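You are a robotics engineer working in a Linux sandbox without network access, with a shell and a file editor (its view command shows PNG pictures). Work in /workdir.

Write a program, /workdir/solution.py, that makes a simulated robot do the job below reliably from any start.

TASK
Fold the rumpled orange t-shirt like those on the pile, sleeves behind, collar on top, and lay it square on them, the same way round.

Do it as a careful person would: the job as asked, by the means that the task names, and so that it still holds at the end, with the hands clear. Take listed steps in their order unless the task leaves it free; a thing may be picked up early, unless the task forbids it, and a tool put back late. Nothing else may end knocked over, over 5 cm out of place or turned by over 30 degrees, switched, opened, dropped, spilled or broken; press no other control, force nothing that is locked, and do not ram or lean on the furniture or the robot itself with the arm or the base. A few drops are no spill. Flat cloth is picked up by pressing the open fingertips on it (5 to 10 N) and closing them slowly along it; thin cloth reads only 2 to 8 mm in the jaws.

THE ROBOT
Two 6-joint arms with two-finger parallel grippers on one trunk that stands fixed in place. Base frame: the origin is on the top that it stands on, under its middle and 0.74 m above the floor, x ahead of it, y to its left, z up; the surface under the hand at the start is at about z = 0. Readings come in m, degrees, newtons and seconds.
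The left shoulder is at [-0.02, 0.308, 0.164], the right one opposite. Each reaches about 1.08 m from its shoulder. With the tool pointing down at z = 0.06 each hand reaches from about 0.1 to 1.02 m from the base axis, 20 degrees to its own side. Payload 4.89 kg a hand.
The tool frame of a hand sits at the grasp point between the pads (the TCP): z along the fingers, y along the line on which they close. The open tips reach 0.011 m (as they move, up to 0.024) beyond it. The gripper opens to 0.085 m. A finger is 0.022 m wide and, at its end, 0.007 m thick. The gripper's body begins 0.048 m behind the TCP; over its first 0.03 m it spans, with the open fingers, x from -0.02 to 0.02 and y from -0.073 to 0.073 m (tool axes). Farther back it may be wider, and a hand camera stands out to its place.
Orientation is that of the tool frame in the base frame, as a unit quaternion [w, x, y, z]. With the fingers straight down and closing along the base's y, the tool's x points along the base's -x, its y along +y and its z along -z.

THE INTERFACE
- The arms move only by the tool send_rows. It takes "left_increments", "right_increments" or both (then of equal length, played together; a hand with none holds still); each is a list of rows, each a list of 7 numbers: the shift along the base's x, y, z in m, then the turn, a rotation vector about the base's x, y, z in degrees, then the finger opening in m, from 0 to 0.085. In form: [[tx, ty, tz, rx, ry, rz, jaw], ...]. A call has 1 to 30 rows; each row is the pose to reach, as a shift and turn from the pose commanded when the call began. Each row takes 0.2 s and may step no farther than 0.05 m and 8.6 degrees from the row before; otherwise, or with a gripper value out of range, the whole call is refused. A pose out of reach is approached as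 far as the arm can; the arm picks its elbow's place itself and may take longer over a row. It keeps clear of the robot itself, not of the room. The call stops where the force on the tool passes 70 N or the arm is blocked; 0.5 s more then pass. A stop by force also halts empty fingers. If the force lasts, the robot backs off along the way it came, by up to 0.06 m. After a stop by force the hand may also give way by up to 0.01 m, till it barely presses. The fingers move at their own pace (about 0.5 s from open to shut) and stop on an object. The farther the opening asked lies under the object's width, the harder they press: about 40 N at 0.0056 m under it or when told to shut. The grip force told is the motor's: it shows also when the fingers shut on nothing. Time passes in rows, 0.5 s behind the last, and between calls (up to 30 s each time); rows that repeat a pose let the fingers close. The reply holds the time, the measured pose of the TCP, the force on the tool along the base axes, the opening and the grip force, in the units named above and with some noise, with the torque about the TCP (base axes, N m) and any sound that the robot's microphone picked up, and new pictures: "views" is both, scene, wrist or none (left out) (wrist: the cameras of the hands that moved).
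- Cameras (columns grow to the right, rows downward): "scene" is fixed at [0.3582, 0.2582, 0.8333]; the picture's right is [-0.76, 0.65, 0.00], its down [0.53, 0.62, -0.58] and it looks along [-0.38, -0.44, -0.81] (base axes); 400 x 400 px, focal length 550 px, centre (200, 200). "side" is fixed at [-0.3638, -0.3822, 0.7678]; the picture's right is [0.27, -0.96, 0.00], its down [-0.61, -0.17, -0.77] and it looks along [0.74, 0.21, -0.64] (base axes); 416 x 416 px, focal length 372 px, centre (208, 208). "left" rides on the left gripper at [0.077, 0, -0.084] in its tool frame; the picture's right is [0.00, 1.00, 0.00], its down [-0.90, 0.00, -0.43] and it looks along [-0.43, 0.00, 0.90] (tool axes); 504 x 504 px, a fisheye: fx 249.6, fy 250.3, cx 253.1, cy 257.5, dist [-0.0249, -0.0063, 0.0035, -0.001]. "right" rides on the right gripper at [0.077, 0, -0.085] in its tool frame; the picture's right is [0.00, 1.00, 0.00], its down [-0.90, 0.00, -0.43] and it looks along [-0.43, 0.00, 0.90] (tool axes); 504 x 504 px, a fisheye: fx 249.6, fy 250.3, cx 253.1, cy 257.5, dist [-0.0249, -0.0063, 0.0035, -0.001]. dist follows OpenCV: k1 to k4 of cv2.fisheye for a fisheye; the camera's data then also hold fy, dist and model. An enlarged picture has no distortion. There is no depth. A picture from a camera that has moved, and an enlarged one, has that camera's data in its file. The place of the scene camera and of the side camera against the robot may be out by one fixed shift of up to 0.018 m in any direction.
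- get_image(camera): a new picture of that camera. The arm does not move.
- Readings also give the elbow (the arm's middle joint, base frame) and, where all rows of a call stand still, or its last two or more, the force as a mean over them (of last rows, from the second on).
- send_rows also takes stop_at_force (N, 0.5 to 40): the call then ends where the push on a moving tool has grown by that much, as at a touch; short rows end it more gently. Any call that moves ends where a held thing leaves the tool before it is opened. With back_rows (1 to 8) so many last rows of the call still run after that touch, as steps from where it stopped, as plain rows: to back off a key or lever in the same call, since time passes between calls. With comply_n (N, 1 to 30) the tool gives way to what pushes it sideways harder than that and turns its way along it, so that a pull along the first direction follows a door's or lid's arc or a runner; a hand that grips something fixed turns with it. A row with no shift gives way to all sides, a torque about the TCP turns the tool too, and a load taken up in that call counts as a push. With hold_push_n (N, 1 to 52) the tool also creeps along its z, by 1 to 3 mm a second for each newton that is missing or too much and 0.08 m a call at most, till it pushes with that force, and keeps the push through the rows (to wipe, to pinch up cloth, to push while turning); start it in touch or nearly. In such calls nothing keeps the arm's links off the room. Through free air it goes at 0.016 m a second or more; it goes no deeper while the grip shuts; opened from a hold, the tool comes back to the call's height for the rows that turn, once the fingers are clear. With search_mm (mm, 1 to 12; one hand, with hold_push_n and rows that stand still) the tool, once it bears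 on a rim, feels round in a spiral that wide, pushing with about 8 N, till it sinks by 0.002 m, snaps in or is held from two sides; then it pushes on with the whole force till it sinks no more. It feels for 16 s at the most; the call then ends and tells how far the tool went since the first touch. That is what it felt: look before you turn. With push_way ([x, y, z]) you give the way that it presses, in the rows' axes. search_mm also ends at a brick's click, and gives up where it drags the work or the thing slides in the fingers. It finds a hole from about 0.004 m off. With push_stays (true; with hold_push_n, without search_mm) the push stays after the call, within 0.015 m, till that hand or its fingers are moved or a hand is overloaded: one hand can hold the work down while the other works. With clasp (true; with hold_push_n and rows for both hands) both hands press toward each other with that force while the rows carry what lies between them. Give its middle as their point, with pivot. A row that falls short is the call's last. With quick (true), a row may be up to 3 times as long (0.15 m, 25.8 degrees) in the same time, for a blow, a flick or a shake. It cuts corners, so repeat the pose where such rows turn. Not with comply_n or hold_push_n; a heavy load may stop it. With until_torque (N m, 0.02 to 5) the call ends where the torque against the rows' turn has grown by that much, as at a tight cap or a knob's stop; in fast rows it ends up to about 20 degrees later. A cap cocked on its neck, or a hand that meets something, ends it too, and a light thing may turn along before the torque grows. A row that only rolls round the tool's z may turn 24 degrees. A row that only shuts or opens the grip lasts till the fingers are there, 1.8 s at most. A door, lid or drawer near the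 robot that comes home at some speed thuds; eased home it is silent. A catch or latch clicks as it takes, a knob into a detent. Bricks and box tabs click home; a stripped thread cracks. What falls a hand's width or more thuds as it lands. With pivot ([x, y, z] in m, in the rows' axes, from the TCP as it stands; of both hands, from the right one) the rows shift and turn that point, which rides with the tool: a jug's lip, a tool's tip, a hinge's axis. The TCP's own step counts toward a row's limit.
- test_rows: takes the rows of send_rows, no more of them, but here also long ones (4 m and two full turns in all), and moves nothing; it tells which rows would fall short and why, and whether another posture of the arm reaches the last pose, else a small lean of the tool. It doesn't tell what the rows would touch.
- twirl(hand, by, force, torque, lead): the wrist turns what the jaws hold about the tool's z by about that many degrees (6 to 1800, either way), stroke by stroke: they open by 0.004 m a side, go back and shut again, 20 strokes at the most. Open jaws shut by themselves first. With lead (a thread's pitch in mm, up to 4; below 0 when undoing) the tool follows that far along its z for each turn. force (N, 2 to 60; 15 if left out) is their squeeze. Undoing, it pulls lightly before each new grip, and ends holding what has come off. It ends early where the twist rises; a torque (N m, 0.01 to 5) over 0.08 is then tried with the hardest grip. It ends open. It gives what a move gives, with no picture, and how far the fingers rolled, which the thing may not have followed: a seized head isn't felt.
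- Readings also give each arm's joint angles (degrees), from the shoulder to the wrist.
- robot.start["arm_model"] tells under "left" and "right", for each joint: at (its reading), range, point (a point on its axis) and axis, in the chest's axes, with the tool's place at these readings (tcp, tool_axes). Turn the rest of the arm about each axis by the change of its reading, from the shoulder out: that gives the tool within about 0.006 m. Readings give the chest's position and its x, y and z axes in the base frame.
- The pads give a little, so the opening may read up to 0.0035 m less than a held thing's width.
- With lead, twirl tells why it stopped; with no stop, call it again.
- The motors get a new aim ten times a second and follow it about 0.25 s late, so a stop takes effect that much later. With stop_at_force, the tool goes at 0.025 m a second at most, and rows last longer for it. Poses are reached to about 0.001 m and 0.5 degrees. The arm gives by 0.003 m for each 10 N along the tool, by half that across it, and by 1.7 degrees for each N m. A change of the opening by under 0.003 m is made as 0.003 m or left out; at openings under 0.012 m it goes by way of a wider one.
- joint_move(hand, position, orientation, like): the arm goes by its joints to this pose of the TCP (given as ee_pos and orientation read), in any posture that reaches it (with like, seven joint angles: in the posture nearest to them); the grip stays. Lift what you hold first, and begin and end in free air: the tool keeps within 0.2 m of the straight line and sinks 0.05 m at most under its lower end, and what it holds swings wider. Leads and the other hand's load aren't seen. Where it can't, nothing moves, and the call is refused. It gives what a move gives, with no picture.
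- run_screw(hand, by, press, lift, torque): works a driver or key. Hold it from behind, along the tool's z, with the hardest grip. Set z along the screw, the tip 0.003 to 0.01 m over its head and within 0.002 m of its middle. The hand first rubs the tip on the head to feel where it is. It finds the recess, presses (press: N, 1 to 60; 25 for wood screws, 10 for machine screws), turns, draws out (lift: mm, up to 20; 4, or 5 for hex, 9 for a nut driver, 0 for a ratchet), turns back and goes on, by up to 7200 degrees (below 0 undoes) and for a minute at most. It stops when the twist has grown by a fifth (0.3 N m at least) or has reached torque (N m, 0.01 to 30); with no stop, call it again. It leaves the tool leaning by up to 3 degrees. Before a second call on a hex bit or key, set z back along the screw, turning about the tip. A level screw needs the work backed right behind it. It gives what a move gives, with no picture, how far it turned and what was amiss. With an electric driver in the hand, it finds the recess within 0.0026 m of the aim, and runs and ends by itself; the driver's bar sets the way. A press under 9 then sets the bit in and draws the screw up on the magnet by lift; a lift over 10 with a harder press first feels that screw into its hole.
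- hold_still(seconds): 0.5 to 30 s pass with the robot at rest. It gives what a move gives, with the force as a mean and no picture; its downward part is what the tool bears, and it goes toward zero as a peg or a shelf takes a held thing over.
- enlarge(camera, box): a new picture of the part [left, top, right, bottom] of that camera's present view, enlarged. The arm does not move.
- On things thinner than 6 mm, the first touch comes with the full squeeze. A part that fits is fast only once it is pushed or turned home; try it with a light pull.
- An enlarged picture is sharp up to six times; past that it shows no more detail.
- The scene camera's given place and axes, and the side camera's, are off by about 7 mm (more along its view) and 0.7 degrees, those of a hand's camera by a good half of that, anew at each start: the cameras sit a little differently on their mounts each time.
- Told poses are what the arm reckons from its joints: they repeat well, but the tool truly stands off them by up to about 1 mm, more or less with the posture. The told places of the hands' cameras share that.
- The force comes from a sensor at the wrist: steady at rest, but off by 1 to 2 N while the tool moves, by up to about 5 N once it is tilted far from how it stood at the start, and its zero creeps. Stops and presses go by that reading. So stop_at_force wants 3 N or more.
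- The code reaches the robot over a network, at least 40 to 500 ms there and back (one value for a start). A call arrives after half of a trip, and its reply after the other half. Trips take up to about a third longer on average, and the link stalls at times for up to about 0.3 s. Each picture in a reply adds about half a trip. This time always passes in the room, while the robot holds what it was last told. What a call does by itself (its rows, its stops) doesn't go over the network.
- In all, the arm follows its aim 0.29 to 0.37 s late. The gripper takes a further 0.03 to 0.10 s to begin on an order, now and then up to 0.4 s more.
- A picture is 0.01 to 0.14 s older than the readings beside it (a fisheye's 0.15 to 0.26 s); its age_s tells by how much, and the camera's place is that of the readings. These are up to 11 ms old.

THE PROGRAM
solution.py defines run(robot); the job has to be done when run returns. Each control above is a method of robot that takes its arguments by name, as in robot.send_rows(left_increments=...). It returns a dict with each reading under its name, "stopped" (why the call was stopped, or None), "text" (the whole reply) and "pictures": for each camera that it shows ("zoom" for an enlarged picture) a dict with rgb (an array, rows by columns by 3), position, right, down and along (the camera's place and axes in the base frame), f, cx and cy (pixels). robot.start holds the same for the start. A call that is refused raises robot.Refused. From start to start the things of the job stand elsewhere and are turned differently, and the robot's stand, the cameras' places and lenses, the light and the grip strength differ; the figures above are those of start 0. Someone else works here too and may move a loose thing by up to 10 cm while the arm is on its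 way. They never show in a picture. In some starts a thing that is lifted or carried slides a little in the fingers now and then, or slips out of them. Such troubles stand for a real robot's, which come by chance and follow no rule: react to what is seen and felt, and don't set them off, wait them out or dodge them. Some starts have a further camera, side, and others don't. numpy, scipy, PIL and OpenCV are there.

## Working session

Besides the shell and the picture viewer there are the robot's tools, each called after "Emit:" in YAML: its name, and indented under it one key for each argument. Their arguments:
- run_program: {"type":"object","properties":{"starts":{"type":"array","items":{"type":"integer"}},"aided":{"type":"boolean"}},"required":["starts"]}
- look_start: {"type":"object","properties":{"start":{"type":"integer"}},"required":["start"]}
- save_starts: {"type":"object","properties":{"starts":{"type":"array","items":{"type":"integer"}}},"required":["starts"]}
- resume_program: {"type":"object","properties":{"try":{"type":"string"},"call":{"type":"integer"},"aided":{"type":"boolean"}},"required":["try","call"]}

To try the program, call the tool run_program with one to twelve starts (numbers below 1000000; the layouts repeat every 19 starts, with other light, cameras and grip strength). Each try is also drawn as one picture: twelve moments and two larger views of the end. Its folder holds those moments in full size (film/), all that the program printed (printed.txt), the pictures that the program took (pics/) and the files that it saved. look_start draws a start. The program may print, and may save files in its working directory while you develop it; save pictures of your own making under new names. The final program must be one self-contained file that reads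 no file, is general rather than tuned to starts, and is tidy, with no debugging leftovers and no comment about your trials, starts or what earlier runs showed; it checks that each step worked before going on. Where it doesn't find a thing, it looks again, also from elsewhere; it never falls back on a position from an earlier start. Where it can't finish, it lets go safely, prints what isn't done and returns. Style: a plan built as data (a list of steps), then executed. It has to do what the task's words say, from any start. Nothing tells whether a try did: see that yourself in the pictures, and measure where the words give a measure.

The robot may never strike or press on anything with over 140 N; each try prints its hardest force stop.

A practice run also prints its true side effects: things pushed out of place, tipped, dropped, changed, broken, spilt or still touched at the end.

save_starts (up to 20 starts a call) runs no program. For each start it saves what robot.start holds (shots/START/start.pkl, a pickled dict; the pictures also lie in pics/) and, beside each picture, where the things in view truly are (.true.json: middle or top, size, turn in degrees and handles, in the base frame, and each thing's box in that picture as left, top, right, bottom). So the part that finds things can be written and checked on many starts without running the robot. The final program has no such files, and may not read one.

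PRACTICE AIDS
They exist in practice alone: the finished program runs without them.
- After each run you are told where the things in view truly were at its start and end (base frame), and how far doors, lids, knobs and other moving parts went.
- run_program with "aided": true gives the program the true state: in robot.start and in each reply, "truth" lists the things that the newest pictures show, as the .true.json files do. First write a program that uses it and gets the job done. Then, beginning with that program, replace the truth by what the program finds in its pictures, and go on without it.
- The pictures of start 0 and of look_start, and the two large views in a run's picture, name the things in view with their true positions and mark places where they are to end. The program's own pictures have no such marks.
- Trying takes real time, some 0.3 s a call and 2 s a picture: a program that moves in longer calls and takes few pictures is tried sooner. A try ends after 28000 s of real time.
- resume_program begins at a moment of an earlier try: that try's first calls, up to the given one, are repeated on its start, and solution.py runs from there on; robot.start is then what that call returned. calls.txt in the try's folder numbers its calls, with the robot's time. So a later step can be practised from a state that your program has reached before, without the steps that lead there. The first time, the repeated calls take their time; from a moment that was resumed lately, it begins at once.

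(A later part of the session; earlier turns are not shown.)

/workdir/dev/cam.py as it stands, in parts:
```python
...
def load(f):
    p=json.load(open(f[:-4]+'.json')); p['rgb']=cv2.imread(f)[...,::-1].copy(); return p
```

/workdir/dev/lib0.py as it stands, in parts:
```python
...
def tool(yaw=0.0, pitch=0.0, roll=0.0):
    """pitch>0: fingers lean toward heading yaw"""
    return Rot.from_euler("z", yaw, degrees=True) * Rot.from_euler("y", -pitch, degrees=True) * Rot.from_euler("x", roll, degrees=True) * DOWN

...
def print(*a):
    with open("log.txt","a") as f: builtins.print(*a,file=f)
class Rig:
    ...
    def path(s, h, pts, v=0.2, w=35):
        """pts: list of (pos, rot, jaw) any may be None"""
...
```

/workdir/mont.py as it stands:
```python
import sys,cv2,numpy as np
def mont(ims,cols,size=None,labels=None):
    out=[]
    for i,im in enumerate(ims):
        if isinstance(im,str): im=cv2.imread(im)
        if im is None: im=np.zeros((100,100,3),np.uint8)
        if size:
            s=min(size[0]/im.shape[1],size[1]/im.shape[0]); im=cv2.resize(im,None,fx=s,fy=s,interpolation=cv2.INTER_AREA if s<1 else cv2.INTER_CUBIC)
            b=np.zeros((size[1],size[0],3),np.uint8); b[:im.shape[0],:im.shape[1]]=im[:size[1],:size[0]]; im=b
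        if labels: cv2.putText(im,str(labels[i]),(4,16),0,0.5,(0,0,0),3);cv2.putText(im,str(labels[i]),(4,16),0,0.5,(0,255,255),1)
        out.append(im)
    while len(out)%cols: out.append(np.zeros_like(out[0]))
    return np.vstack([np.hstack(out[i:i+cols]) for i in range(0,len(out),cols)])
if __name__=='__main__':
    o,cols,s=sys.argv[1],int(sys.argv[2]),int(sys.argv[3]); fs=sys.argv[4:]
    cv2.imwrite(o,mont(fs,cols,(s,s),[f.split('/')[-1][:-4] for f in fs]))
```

View /workdir/v/a.png

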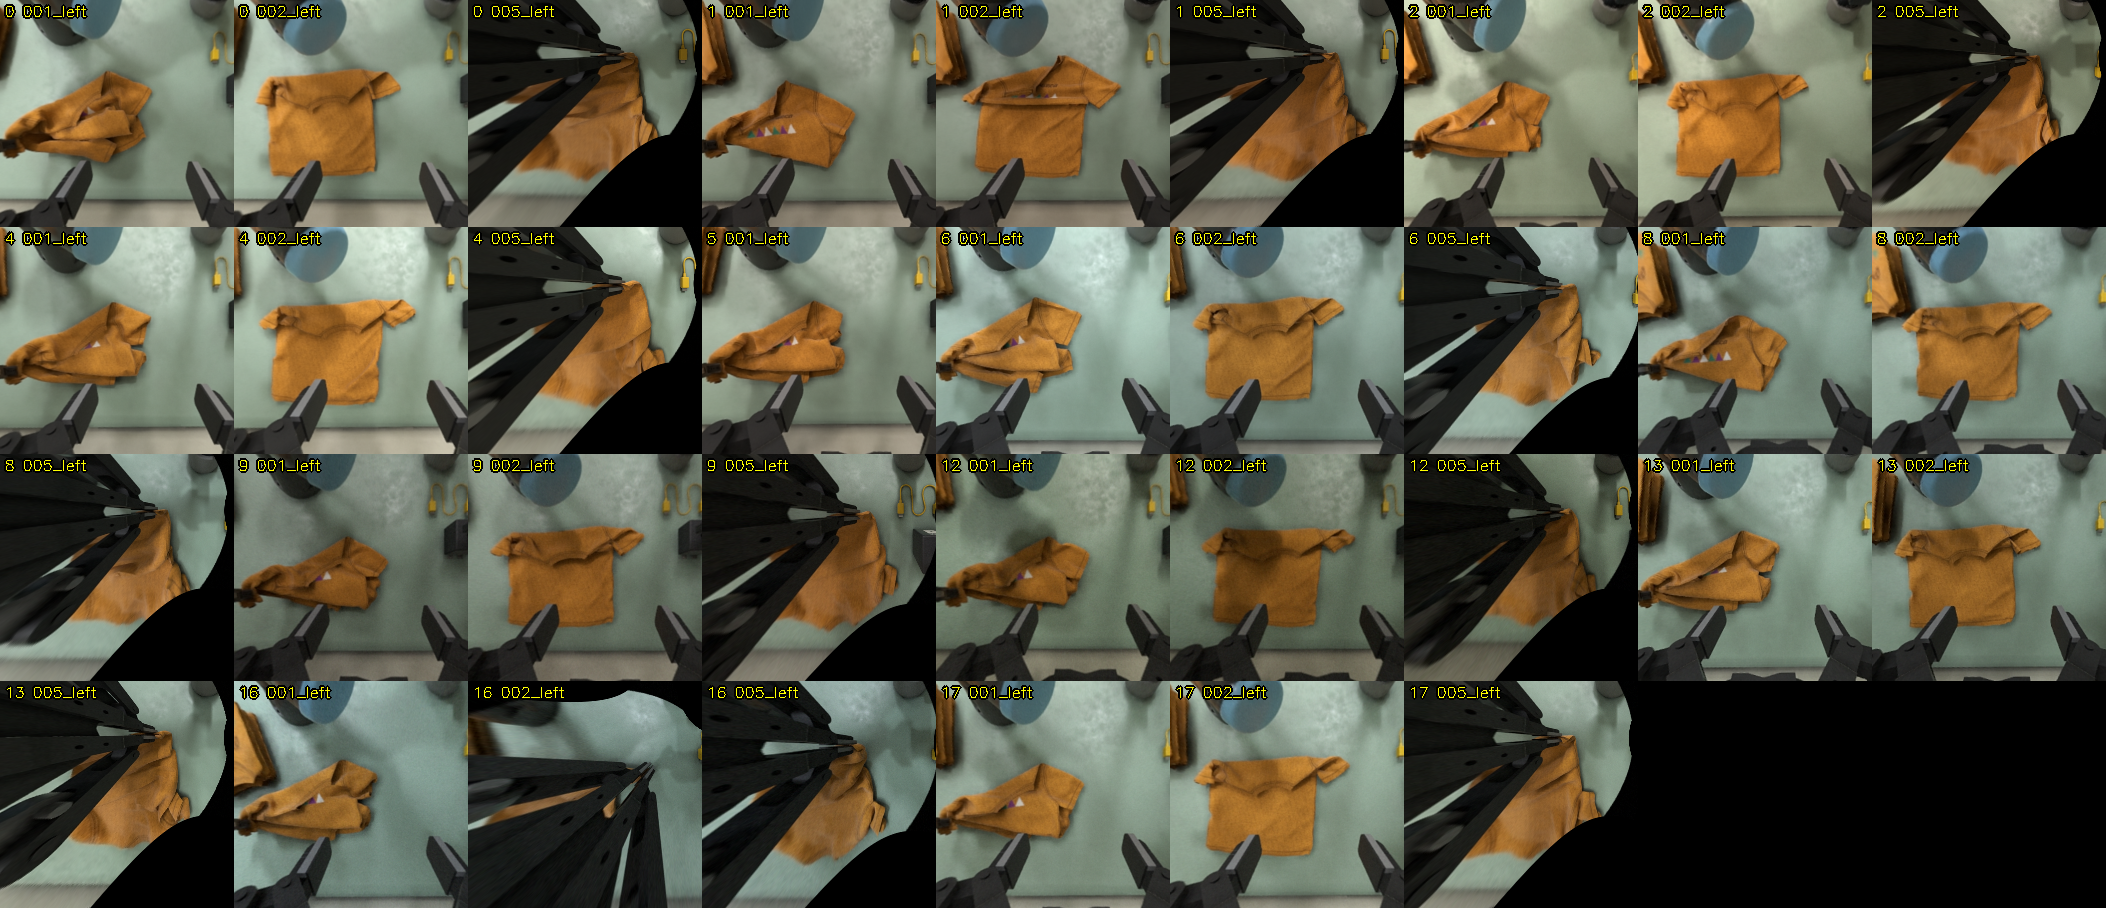

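```bash
cd /workdir; python3 -c "
from mont import *
import glob
ims=[]
for s in [17,6,2,9]:
    f=sorted(glob.glob(f'runs/007_start{s}/pics/*_side.png'))[-1]; ims.append(f)
for s in [17,6,2,9]:
    im=cv2.imread(f'runs/007_start{s}/film.png'); ims.append(im[600:1000,120:520] if s!=17 else im[600:1000,120:520])
cv2.imwrite('v/a.png',mont(ims,4,(500,500)))
"; python3 -c "
import pickle,glob,collections,re
c=collections.Counter()
for f in glob.glob('/workdir/runs/007*/q.pkl'):
    for PP,t,j,_ in pickle.load(open(f,'rb')):
        c[(len(PP),re.sub(r'[-\d., \[\]]+',' ',t)[:210])]+=1
for k,v in c.most_common(14): print(v,k)
print(t)
"
```

```text
406 (1, "right hand would fall short: row (row : the arm would meet the robot's body; short by m and degrees; no clear posture reaches the last pose from here)")
289 (2, 'every row is in reach')
100 (2, "right hand would fall short: row (row : the arm would meet the robot's body; short by m and degrees; another posture of the arm reaches the last pose)")
42 (2, 'left hand would fall short: row (row : the arm would meet the other arm; short by m and degrees; another posture of the arm reaches the last pose)\nright hand would fall short: row (row : the arm would meet the ')
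41 (1, "right hand would fall short: row (row : the arm can't take that pose from this posture; short by m and degrees; no clear posture reaches the last pose from here; it does with the tool turned by degrees about th")
36 (2, 'left hand would fall short: row (row : the arm would meet the other arm; short by m and degrees; another posture of the arm reaches the last pose)')
33 (1, 'every row is in reach')
33 (1, 'right hand would fall short: row (row : joint at its end ( is at the shoulder); short by m and degrees; no clear posture reaches the last pose from here; it does with the tool turned by degrees about the base a')
27 (2, "right hand would fall short: row (row : the arm would meet the robot's body; short by m and degrees; no clear posture reaches the last pose from here; it does with the tool turned by degrees about the base axes")
19 (2, 'left hand would fall short: row (row : the arm would meet the other arm; short by m and degrees; no clear posture reaches the last pose from here; it does with the tool turned by degrees about the base axes)\nri')
12 (1, "right hand would fall short: row (row : the arm would meet the robot's body; short by m and degrees; no clear posture reaches the last pose from here; it does with the tool turned by degrees about the base axes")
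10 (1, 'right hand would fall short: row (row : joint at its end ( is at the shoulder); short by m and degrees; no clear posture reaches the last pose from here)')
8 (2, 'right hand would fall short: row (row : the arm would meet the other arm; short by m and degrees; another posture of the arm reaches the last pose)')
5 (2, 'left hand would fall short: row (row : the arm would meet the other arm; short by m and degrees; no clear posture reaches the last pose from here)\nright hand would fall short: row (row : the arm would meet the ')
right hand would fall short: row 25, 26, 27, 28, 29, 30 (row 25: the arm would meet the robot's body; short by 0.005 m and 1.0 degrees; no clear posture reaches the last pose from here)
```

View /workdir/v/a.png

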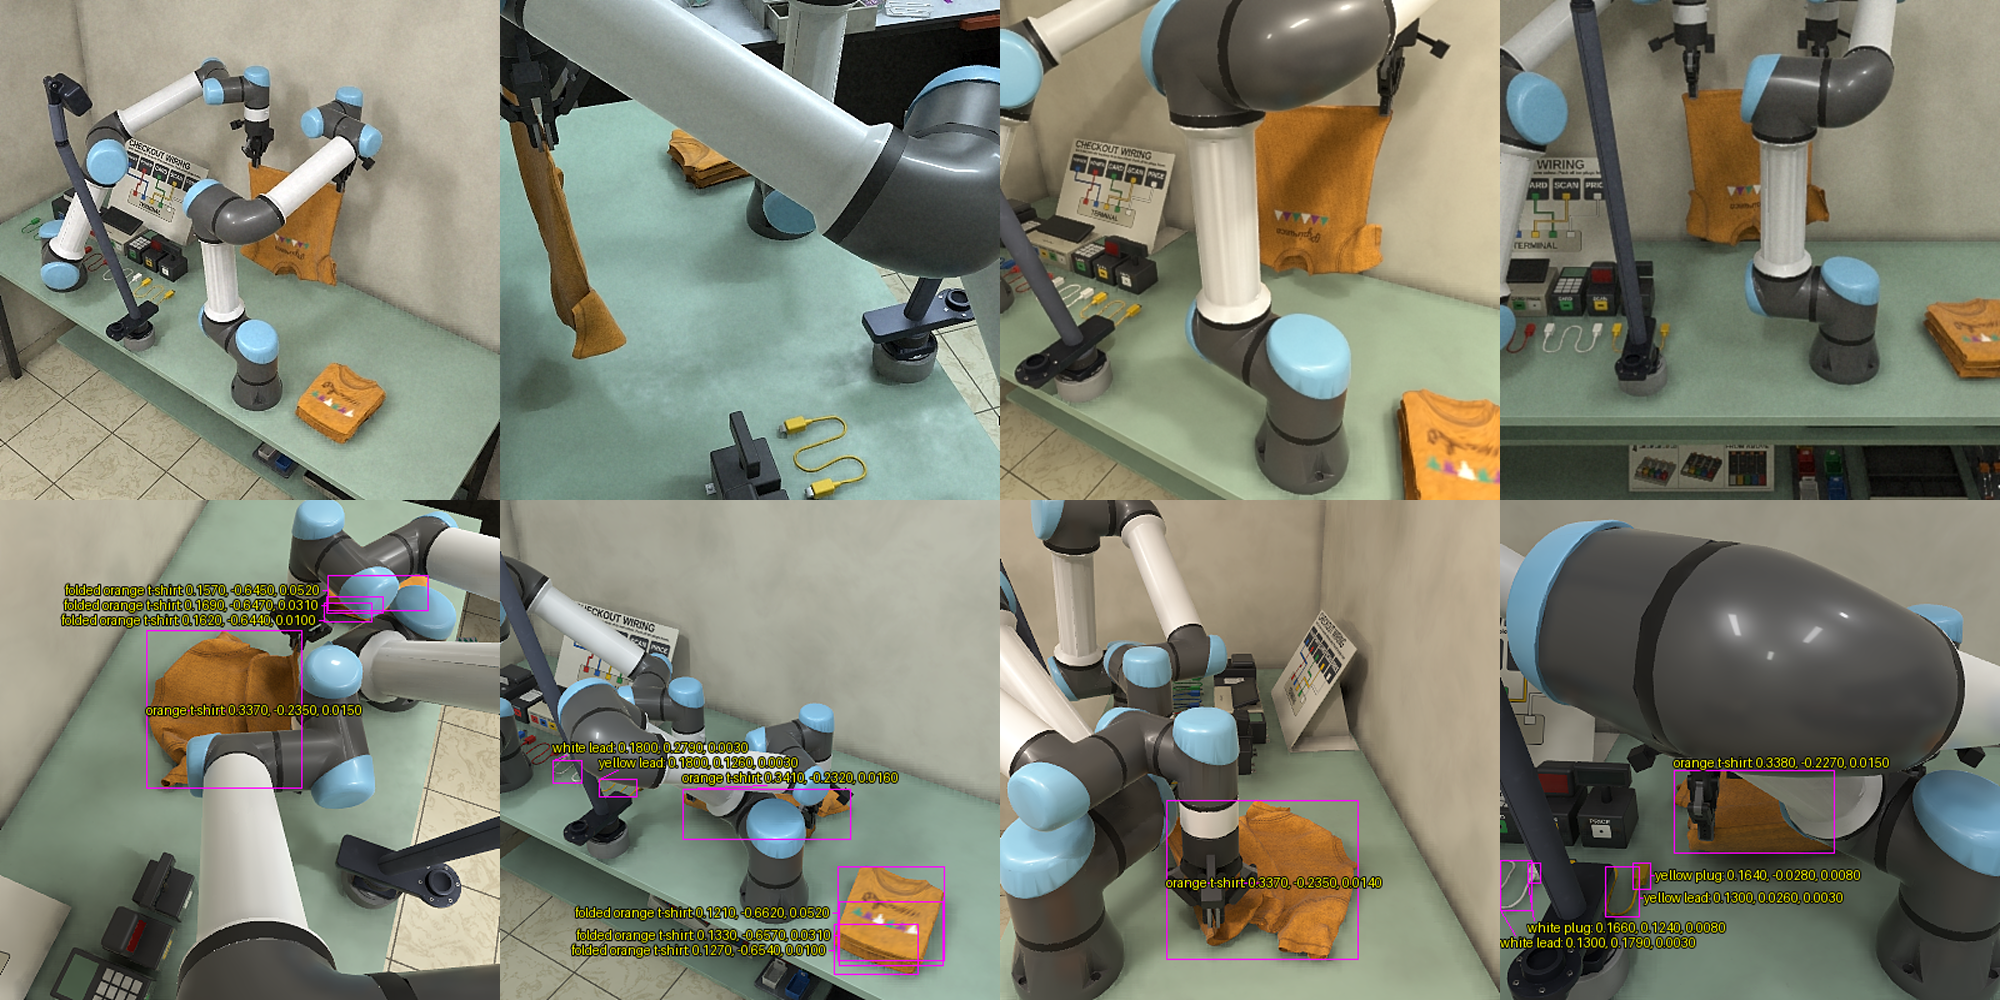

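```bash
cd /workdir && cat > dev/kin.py <<'E'
import numpy as np, pickle
from scipy.spatial.transform import Rotation as Rot
BASE=np.array([0.06,-0.42,0.164]); UP=np.array([0,0,1.0])
def arm(hand,pos,R):
    """pos (n,3), R (n,3,3) -> dict of joint points, angles"""
    m=np.array([1,-1,1]) if hand=='left' else np.ones(3)
    pos=pos*m; x=R[...,0]*m; z=R[...,2]*m; y=R[...,1]*m
    W=pos-0.242*z; d=W-BASE; r=np.hypot(d[:,0],d[:,1])
    h=np.arctan2(d[:,1],d[:,0])-np.arcsin(np.clip(0.134/r,-1,1))
    e=np.stack([np.cos(h),np.sin(h),0*h],1); n=np.cross(UP,e)
    a5=np.cross(z,n); s5=np.linalg.norm(a5,axis=1); a5/=s5[:,None]
    P5=W-0.1*a5; P4=P5-0.127*n
    u=((P4-BASE)*e).sum(1); v=P4[:,2]-BASE[2]; L=np.hypot(u,v)
    c=(L**2-0.425**2-0.392**2)/(2*0.425*0.392); el=np.arccos(np.clip(c,-1,1))
    sh=np.arctan2(u,v)-np.arctan2(0.392*np.sin(el),0.425+0.392*np.cos(el))
    E=BASE+0.425*(np.sin(sh)[:,None]*e+np.cos(sh)[:,None]*UP)
    j6=np.arctan2((x*np.cross(z,a5)).sum(1)*-1,-(x*a5).sum(1))
    j4=np.degrees(sh+el+np.arctan2(a5[:,2],(a5*e).sum(1)))
    pts=dict(S0=BASE+0*e,S=BASE+0.138*n,S2=BASE+0.16*n,E=E+0.138*n,E2=E+0.16*n,F=E+0.007*n,F2=E-0.01*n,P4=P4,P42=P4-0.02*n,P5=P5,P52=P5-0.02*a5,W=W,W2=W-0.02*z,
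             G=pos-0.075*z,T=pos+0.012*z,K1=pos-0.06*z+0.05*y,K2=pos-0.06*z-0.05*y,C=pos-0.09*z+0.085*x,C0=pos-0.11*z+0.03*x,B=pos-0.1*z-0.045*x)
    return {k:v*m for k,v in pts.items()},dict(h=np.degrees(h),sh=np.degrees(sh),el=np.degrees(el),L=L,r=r,j6=np.degrees(j6),s5=s5,j4=j4)
CAPS=dict(shoulder=('S0','S2'),upper=('S','E'),elbow=('E2','F2'),fore=('F','P4'),w1=('P42','P5'),w2=('P52','W'),hand=('W2','G'),fing=('G','T'),knuck=('K1','K2'),cam=('C0','C'),box=('B','B'))
def segdist(a,b,c,d):
    u=b-a;v=d-c;w=a-c
    A=(u*u).sum(-1)+1e-12;B=(u*v).sum(-1);C=(v*v).sum(-1)+1e-12;D=(u*w).sum(-1);E=(v*w).sum(-1)
    s=np.clip((B*E-C*D)/(A*C-B*B+1e-14),0,1); t=np.clip((B*s+E)/C,0,1); s=np.clip((B*t-D)/A,0,1)
    return np.linalg.norm(w+s[...,None]*u-t[...,None]*v,axis=-1)
E
cat > /tmp/k.py <<'E'
import sys,glob,re; sys.path.insert(0,'dev')
from kin import *; from lib0 import tool
np.set_printoptions(precision=3,suppress=True,linewidth=200)
for h,p,R in [('left',[0.33,-0.09,0.35],tool(0,-25)),('right',[0.28,-0.66,0.3],tool(0,-25)),('right',[0.5122,-0.5687,0.3105],tool(0))]:
    P,q=arm(h,np.array([p]),R.as_matrix()[None]); print(q,P['F'])
D=[]
for f in glob.glob('runs/007*/q.pkl'):
    for PP,t,j,st in pickle.load(open(f,'rb')):
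        m=re.findall(r'(left|right) hand would fall short: row (\d+)[\d, ]* \(row \d+: ([^;]*);',t)
        k,why=(min((int(a[1]),a[2]) for a in m) if m else (31,'ok'))
        A={}
        for h in ('left','right'):
            L=PP.get(h) or [st[h]]*30
            A[h]=arm(h,np.array([a[0] for a in L]),Rot.from_quat([a[1] for a in L]).as_matrix())
        D.append((k-1,why,A,j))
pickle.dump(D,open('/tmp/D.pkl','wb'))
import collections
print(collections.Counter((d[1],d[0]>=5) for d in D))
def table(A):
    out={}
    P=A['right'][0]; Q=A['left'][0]; P=dict(P,b0=P['S0']*[1,1,0],b1=P['S0']+[0,0,0.02])
    C=dict(CAPS,base=('b0','b1'))
    for a in ('base','shoulder','upper'):
        for b in ('fore','w1','w2','hand','fing','knuck','cam','box'):
            if a=='upper' and b=='fore': continue
            out[a,b]=segdist(*[P[k] for k in C[a]+C[b]])
    for b in ('knuck','cam','box'): out['fore',b]=segdist(*[P[k] for k in C['fore']+C[b]])
    for a in C:
        for b in CAPS: out['R'+a,'L'+b]=segdist(*[P[k] for k in C[a]],*[Q[k] for k in C[b]])
    return out
T=[table(d[2]) for d in D]; keys=list(T[0])
free={k:np.concatenate([t[k][:d[0]] for t,d in zip(T,D)]) for k in keys}
lo={k:np.sort(free[k])[2] for k in keys}
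best=collections.defaultdict(list)
for t,d in zip(T,D):
    if 'meet' in d[1] and d[0]>=5:
        ks=[k for k in keys if (k[0][0]=='R')==('other' in d[1])]
        k=min(ks,key=lambda k:t[k][d[0]]-min(lo[k],0.15)); best[k].append(t[k][d[0]])
for k,v in sorted(best.items(),key=lambda a:-len(a[1]))[:28]: print(k,len(v),'free min',round(lo[k],3),'hit',np.percentile(v,[10,50,90,100]))
for d in D:
    if 'take' in d[1] and np.random.rand()<0.1: print(d[0],{k:round(float(v[d[0]]),2) for k,v in d[2]['right'][1].items()})
E
python3 /tmp/k.py
```

```text
{'h': array([41.62]), 'sh': array([18.11]), 'el': array([66.87]), 'L': array([0.682]), 'r': array([0.631]), 'j6': array([38.842]), 's5': array([0.96]), 'j4': array([65.762])} [[0.154 0.327 0.568]]
{'h': array([-56.156]), 'sh': array([-14.832]), 'el': array([109.276]), 'L': array([0.474]), 'r': array([0.402]), 'j6': array([-53.503]), 's5': array([0.936]), 'j4': array([79.886])} [[ 0.005 -0.326  0.575]]
{'h': array([-34.553]), 'sh': array([-4.541]), 'el': array([99.688]), 'L': array([0.527]), 'r': array([0.476]), 'j6': array([-34.553]), 's5': array([1.]), 'j4': array([95.147])} [[ 0.036 -0.395  0.588]]
Counter({("the arm would meet the robot's body", True): 415, ('ok', True): 322, ("the arm would meet the robot's body", False): 173, ('the arm would meet the other arm', True): 75, ("the arm can't take that pose from this posture", True): 41, ('joint 6 at its end (1 is at the shoulder)', True): 29, ('joint 1 at its end (1 is at the shoulder)', True): 20, ('joint 3 at its end (1 is at the shoulder)', True): 3, ('the arm would meet the other arm', False): 1, ('joint 6 at its end (1 is at the shoulder)', False): 1})
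('base', 'w1') 224 free min 0.136 hit [0.127 0.133 0.136 0.14 ]
('upper', 'knuck') 70 free min 0.109 hit [0.097 0.106 0.112 0.121]
('shoulder', 'cam') 24 free min 0.085 hit [0.073 0.081 0.085 0.086]
('upper', 'cam') 24 free min 0.09 hit [0.08  0.09  0.097 0.109]
('base', 'fore') 21 free min 0.136 hit [0.137 0.137 0.141 0.145]
('shoulder', 'fing') 11 free min 0.114 hit [0.125 0.143 0.167 0.168]
('Rknuck', 'Lknuck') 8 free min 0.0 hit [0.022 0.039 0.05  0.054]
('base', 'knuck') 8 free min 0.119 hit [0.11  0.116 0.128 0.129]
('base', 'fing') 6 free min 0.122 hit [0.103 0.117 0.132 0.132]
('Rcam', 'Lknuck') 6 free min 0.003 hit [0.031 0.039 0.049 0.053]
('upper', 'box') 6 free min 0.108 hit [0.091 0.099 0.101 0.102]
('Rw1', 'Lbox') 5 free min 0.105 hit [0.148 0.152 0.166 0.171]
('Rbox', 'Lw2') 5 free min 0.098 hit [0.112 0.123 0.143 0.147]
('Rcam', 'Lbox') 4 free min 0.004 hit [0.009 0.021 0.029 0.03 ]
('Rbox', 'Lcam') 4 free min 0.006 hit [0.01  0.023 0.031 0.032]
('upper', 'hand') 4 free min 0.135 hit [0.131 0.132 0.132 0.133]
('shoulder', 'w2') 4 free min 0.129 hit [0.125 0.127 0.13  0.13 ]
('Rknuck', 'Lcam') 4 free min 0.007 hit [0.024 0.035 0.065 0.074]
('shoulder', 'knuck') 4 free min 0.097 hit [0.081 0.088 0.093 0.093]
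('Rbox', 'Lknuck') 3 free min 0.007 hit [0.023 0.04  0.043 0.044]
('Rcam', 'Lw2') 3 free min 0.09 hit [0.095 0.132 0.145 0.148]
('Rknuck', 'Lw2') 3 free min 0.129 hit [0.157 0.164 0.194 0.201]
('Rbox', 'Lbox') 3 free min 0.015 hit [0.015 0.021 0.033 0.036]
('shoulder', 'fore') 3 free min 0.147 hit [0.143 0.143 0.145 0.146]
('Rw2', 'Lbox') 2 free min 0.09 hit [0.106 0.11  0.115 0.116]
('Rw1', 'Lknuck') 2 free min 0.134 hit [0.167 0.172 0.177 0.179]
('Rcam', 'Lhand') 2 free min 0.001 hit [0.007 0.013 0.018 0.02 ]
('base', 'cam') 2 free min 0.1 hit [0.084 0.089 0.093 0.094]
29 {'h': -68.71, 'sh': -73.63, 'el': 125.48, 'L': 0.38, 'r': 0.13, 'j6': -95.33, 's5': 0.98, 'j4': 57.44}
17 {'h': -123.1, 'sh': -71.44, 'el': 122.37, 'L': 0.39, 'r': 0.12, 'j6': -33.45, 's5': 0.96, 'j4': 41.13}
23 {'h': -30.97, 'sh': -72.28, 'el': 123.33, 'L': 0.39, 'r': 0.13, 'j6': -109.33, 's5': 1.0, 'j4': 52.16}
20 {'h': -46.59, 'sh': -70.69, 'el': 121.23, 'L': 0.4, 'r': 0.13, 'j6': 10.33, 's5': 0.99, 'j4': 40.53}
```

```bash
cd /workdir; ls; ls dev runs; cat dev/lib0.py; cat dev/cam.py; cat dev/kin.py
```

```text
dev
grid.py
last.sh
mont.py
pics
runs
shots
solution.py
start0
v
dev:
cam.py
e1.py
e2.py
e3.py
e4.py
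e5.py
kin.py
lib0.py

runs:
002_start17
003_start17
004_start17
005_start17
005_start2
005_start6
005_start8
006_start17
007_start0
007_start1
007_start12
007_start13
007_start16
007_start17
007_start2
007_start4
007_start5
007_start6
007_start8
007_start9
import numpy as np, cv2, time, pickle
from scipy.spatial.transform import Rotation as Rot, Slerp

DOWN = Rot.from_quat([0, 1, 0, 0])
HANDS = ("left", "right")

def tool(yaw=0.0, pitch=0.0, roll=0.0):
    """pitch>0: fingers lean toward heading yaw"""
    return Rot.from_euler("z", yaw, degrees=True) * Rot.from_euler("y", -pitch, degrees=True) * Rot.from_euler("x", roll, degrees=True) * DOWN

import builtins, re
def print(*a):
    with open("log.txt","a") as f: builtins.print(*a,file=f)
class Rig:
    def __init__(s, robot):
        s.r = robot; s.last = robot.start; s.n = 0
        s.jaw = {h: (0.085 if s.last[h + "_width"] > 0.08 else (0.0 if s.last[h+"_finger_force"]>3 else s.last[h + "_width"])) for h in HANDS}
        s.tr=robot.start.get('truth')
    def pos(s, h): return np.array(s.last[h + "_ee_pos"], float)
    def rot(s, h):
        w, x, y, z = s.last[h + "_orientation"]; return Rot.from_quat([x, y, z, w])
    def take(s, rep):
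        if "left_ee_pos" in rep: s.last = rep
        return rep
    def path(s, h, pts, v=0.2, w=35):
        """pts: list of (pos, rot, jaw) any may be None"""
        p, r, j = s.pos(h), s.rot(h), s.jaw[h]; out = []
        for q in pts:
            q = list(q) + [None] * (4 - len(q))
            p2 = p if q[0] is None else np.array(q[0], float); r2 = r if q[1] is None else q[1]; j2 = j if q[2] is None else q[2]
            rv = (r2 * r.inv()).as_rotvec()
            n = q[3] or max(1, int(np.ceil(max(np.linalg.norm(p2 - p) / (v * .2), np.degrees(np.linalg.norm(rv)) / (w * .2)))))
            for k in range(1, n + 1):
                out.append((p + (p2 - p) * k / n, Rot.from_rotvec(rv * k / n) * r, j + (j2 - j) * k / n))
            p, r, j = p2, r2, j2
        return out
    def play(s, paths, views="none", **kw):
        n = max(len(p) for p in paths.values())
        base = {h: (s.pos(h), s.rot(h)) for h in paths}
        i = 0
        while i < n:
            m = min(30, n - i); args = {}
            for h, p in paths.items():
                p0, r0 = base[h]; rows = []
                for k in range(i, i + m):
                    q = p[min(k, len(p) - 1)]
                    rows.append([*map(float, q[0] - p0), *map(float, (q[1] * r0.inv()).as_rotvec(degrees=True)), float(np.clip(q[2], 0, .085))])
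                args[h + "_increments"] = rows; base[h] = q[:2]; s.jaw[h] = q[2]
            i += m
            t0=time.time()
            rep = s.take(s.r.send_rows(views=views if i >= n else "none", **args, **kw))
            s.show(rep, time.time()-t0)
            if rep["stopped"] or "out of reach" in rep["text"]: break
        return rep
    def show(s, rep, dt=0):
        print(f"t={rep['t']:.1f} real={dt:.1f}", *[f"{h[0].upper()} {np.round(rep[h+'_ee_pos'],3).tolist()} F{rep[h+'_ft_force']} w{rep[h+'_width']} g{rep[h+'_finger_force']}" for h in HANDS], (rep["stopped"] or "")[:60])
        for l in rep['text'].split('\n'):
            if not re.match(r't:|(left|right)_|chest|(left |right )?joints allow|stopped in row . .(left|right) hand.: the force on the tool ch',l): print('   !',l)
    def go(s, left=None, right=None, v=0.2, w=35, **kw):
        return s.play({h: s.path(h, p, v, w) for h, p in (("left", left), ("right", right)) if p}, **kw)
    def pic(s, cam, name=None):
        t0=time.time()
        rep = s.r.get_image(camera=cam); p = rep["pictures"][cam]
        tr = rep.get("truth"); s.tr = tr or s.tr
        s.n += 1
        pickle.dump((p, tr), open(f"p{s.n:03d}_{name or cam}.pkl", "wb"))
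        print('pic', s.n, cam, name, f'{time.time()-t0:.1f}s')
        for t in tr or []:
            if t["name"] == "orange t-shirt": print("   ", {k: v for k, v in t.items() if k not in ("name", "box","corners")})
        return p
    def pinch(s, spots, opening=0.04, z0=0.037, n=3, over=0.11, deeper=0.0005):
        """spots: hand -> (xy of the tips, R)"""
        def at(xy,R,z):
            zt=R.apply([0,0,1]); return np.array([xy[0],xy[1],z-0.0225])-0.0225*zt
        s.go(**{h: [(at(xy,R,over), R, opening), (at(xy,R,z0), R, opening)] for h, (xy, R) in spots.items()}, v=0.23, w=41)
        for h, (xy, R) in spots.items():
            s.go(**{h: [(at(xy,R,0.015), R, opening, 1)]}, stop_at_force=3)
        t0=time.time(); rep = s.take(s.r.send_rows(**{h + "_increments": [[0, 0, -deeper, 0, 0, 0, opening * (1 - (k + 1) / n)] for k in range(n)] for h in spots})); s.show(rep,time.time()-t0)
        for h in spots: s.jaw[h] = 0
        return rep
    def truth(s):
        for t in s.tr:
            if t["name"] == "orange t-shirt": return {k: np.array(v) for k, v in t.items()}
def look_at(cam, target, up=(0,0,1), flip=False):
    """tool pose whose camera stands at cam and looks at target; fingers on the side away from up"""
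    cam=np.array(cam,float); a=np.array(target,float)-cam; a/=np.linalg.norm(a)
    d=-np.array(up,float); d-=a*(d@a); d/=np.linalg.norm(d); r=np.cross(d,a)
    C=np.stack([r,d,a],1); T=np.array([[0,1,0],[-.9028,0,-.43],[-.43,0,.9028]]).T
    R=Rot.from_matrix(C@T.T)
    return cam-R.apply([.077,0,-.084]), R

def unit(v):
    v=np.array(v,float); return v/np.linalg.norm(v)
def hd(v): return float(np.degrees(np.arctan2(v[1],v[0])))
def near(a,ref,per=180): return (a-ref+per/2)%per-per/2+ref
def rz(v,a): return Rot.from_euler('z',a,degrees=True).apply([v[0],v[1],0])[:2]
import numpy as np, cv2, json, pickle
def project(p, X):
    X=np.asarray(X,float); d=X-np.asarray(p['position']); 
    x,y,z=d@np.asarray(p['right']),d@np.asarray(p['down']),d@np.asarray(p['along'])
    if p.get('model')=='fisheye':
        r=np.hypot(x,y)+1e-12; th=np.arctan2(r,z); k=p['dist']
        td=th*(1+k[0]*th**2+k[1]*th**4+k[2]*th**6+k[3]*th**8)
        u=p['cx']+p['f']*td*x/r; v=p['cy']+p['fy']*td*y/r
        u=np.where(th<1.3,u,-1e4)
    else:
        u=p['cx']+p['f']*x/z; v=p['cy']+p.get('fy',p['f'])*y/z; u=np.where(z>0.01,u,-1e4)
    return np.stack([u,v],-1)
def ray(p,uv):
    uv=np.asarray(uv,float); a=(uv[...,0]-p['cx'])/p['f']; b=(uv[...,1]-p['cy'])/p.get('fy',p['f'])
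    if p.get('model')=='fisheye':
        td=np.hypot(a,b)+1e-12; th=td.copy(); k=p['dist']
        for _ in range(8): th=td/(1+k[0]*th**2+k[1]*th**4+k[2]*th**6+k[3]*th**8)
        a,b,c=a/td*np.sin(th),b/td*np.sin(th),np.cos(th)
    else: c=np.ones_like(a)
    d=a[...,None]*np.asarray(p['right'])+b[...,None]*np.asarray(p['down'])+c[...,None]*np.asarray(p['along'])
    return d/np.linalg.norm(d,axis=-1,keepdims=True)
def onplane(p,uv,z=0):
    d=ray(p,uv); o=np.asarray(p['position']); return o+d*((z-o[2])/d[...,2])[...,None]
def ortho(p,x0=-0.15,x1=0.75,y0=-1.1,y1=0.4,res=0.002,z=0,grid=True):
    xs=np.arange(x0,x1,res); ys=np.arange(y0,y1,res)
    X,Y=np.meshgrid(xs,ys,indexing='ij'); uv=project(p,np.stack([X,Y,np.full_like(X,z)],-1)).astype(np.float32)
    im=cv2.remap(np.ascontiguousarray(p['rgb'][...,::-1]),uv[...,0],uv[...,1],cv2.INTER_LINEAR)
    if grid:
        for x in np.arange(-1,1,0.1):
            i=int(round((x-x0)/res))
            if 0<=i<im.shape[0]: im[i,::3]=255; cv2.putText(im,f'{x:.1f}',(0,i),0,.35,(0,0,255))
        for y in np.arange(-1.5,1,0.1):
            i=int(round((y-y0)/res))
            if 0<=i<im.shape[1]: im[::3,i]=255; cv2.putText(im,f'{y:.1f}',(i,10),0,.35,(0,0,255))
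    return im
def load(f):
    p=json.load(open(f[:-4]+'.json')); p['rgb']=cv2.imread(f)[...,::-1].copy(); return p
import numpy as np, pickle
from scipy.spatial.transform import Rotation as Rot
BASE=np.array([0.06,-0.42,0.164]); UP=np.array([0,0,1.0])
def arm(hand,pos,R):
    """pos (n,3), R (n,3,3) -> dict of joint points, angles"""
    m=np.array([1,-1,1]) if hand=='left' else np.ones(3)
    pos=pos*m; x=R[...,0]*m; z=R[...,2]*m; y=R[...,1]*m
    W=pos-0.242*z; d=W-BASE; r=np.hypot(d[:,0],d[:,1])
    h=np.arctan2(d[:,1],d[:,0])-np.arcsin(np.clip(0.134/r,-1,1))
    e=np.stack([np.cos(h),np.sin(h),0*h],1); n=np.cross(UP,e)
    a5=np.cross(z,n); s5=np.linalg.norm(a5,axis=1); a5/=s5[:,None]
    P5=W-0.1*a5; P4=P5-0.127*n
    u=((P4-BASE)*e).sum(1); v=P4[:,2]-BASE[2]; L=np.hypot(u,v)
    c=(L**2-0.425**2-0.392**2)/(2*0.425*0.392); el=np.arccos(np.clip(c,-1,1))
    sh=np.arctan2(u,v)-np.arctan2(0.392*np.sin(el),0.425+0.392*np.cos(el))
    E=BASE+0.425*(np.sin(sh)[:,None]*e+np.cos(sh)[:,None]*UP)
    j6=np.arctan2((x*np.cross(z,a5)).sum(1)*-1,-(x*a5).sum(1))
    j4=np.degrees(sh+el+np.arctan2(a5[:,2],(a5*e).sum(1)))
    pts=dict(S0=BASE+0*e,S=BASE+0.138*n,S2=BASE+0.16*n,E=E+0.138*n,E2=E+0.16*n,F=E+0.007*n,F2=E-0.01*n,P4=P4,P42=P4-0.02*n,P5=P5,P52=P5-0.02*a5,W=W,W2=W-0.02*z,
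             G=pos-0.075*z,T=pos+0.012*z,K1=pos-0.06*z+0.05*y,K2=pos-0.06*z-0.05*y,C=pos-0.09*z+0.085*x,C0=pos-0.11*z+0.03*x,B=pos-0.1*z-0.045*x)
    return {k:v*m for k,v in pts.items()},dict(h=np.degrees(h),sh=np.degrees(sh),el=np.degrees(el),L=L,r=r,j6=np.degrees(j6),s5=s5,j4=j4)
CAPS=dict(shoulder=('S0','S2'),upper=('S','E'),elbow=('E2','F2'),fore=('F','P4'),w1=('P42','P5'),w2=('P52','W'),hand=('W2','G'),fing=('G','T'),knuck=('K1','K2'),cam=('C0','C'),box=('B','B'))
def segdist(a,b,c,d):
    u=b-a;v=d-c;w=a-c
    A=(u*u).sum(-1)+1e-12;B=(u*v).sum(-1);C=(v*v).sum(-1)+1e-12;D=(u*w).sum(-1);E=(v*w).sum(-1)
    s=np.clip((B*E-C*D)/(A*C-B*B+1e-14),0,1); t=np.clip((B*s+E)/C,0,1); s=np.clip((B*t-D)/A,0,1)
    return np.linalg.norm(w+s[...,None]*u-t[...,None]*v,axis=-1)
```

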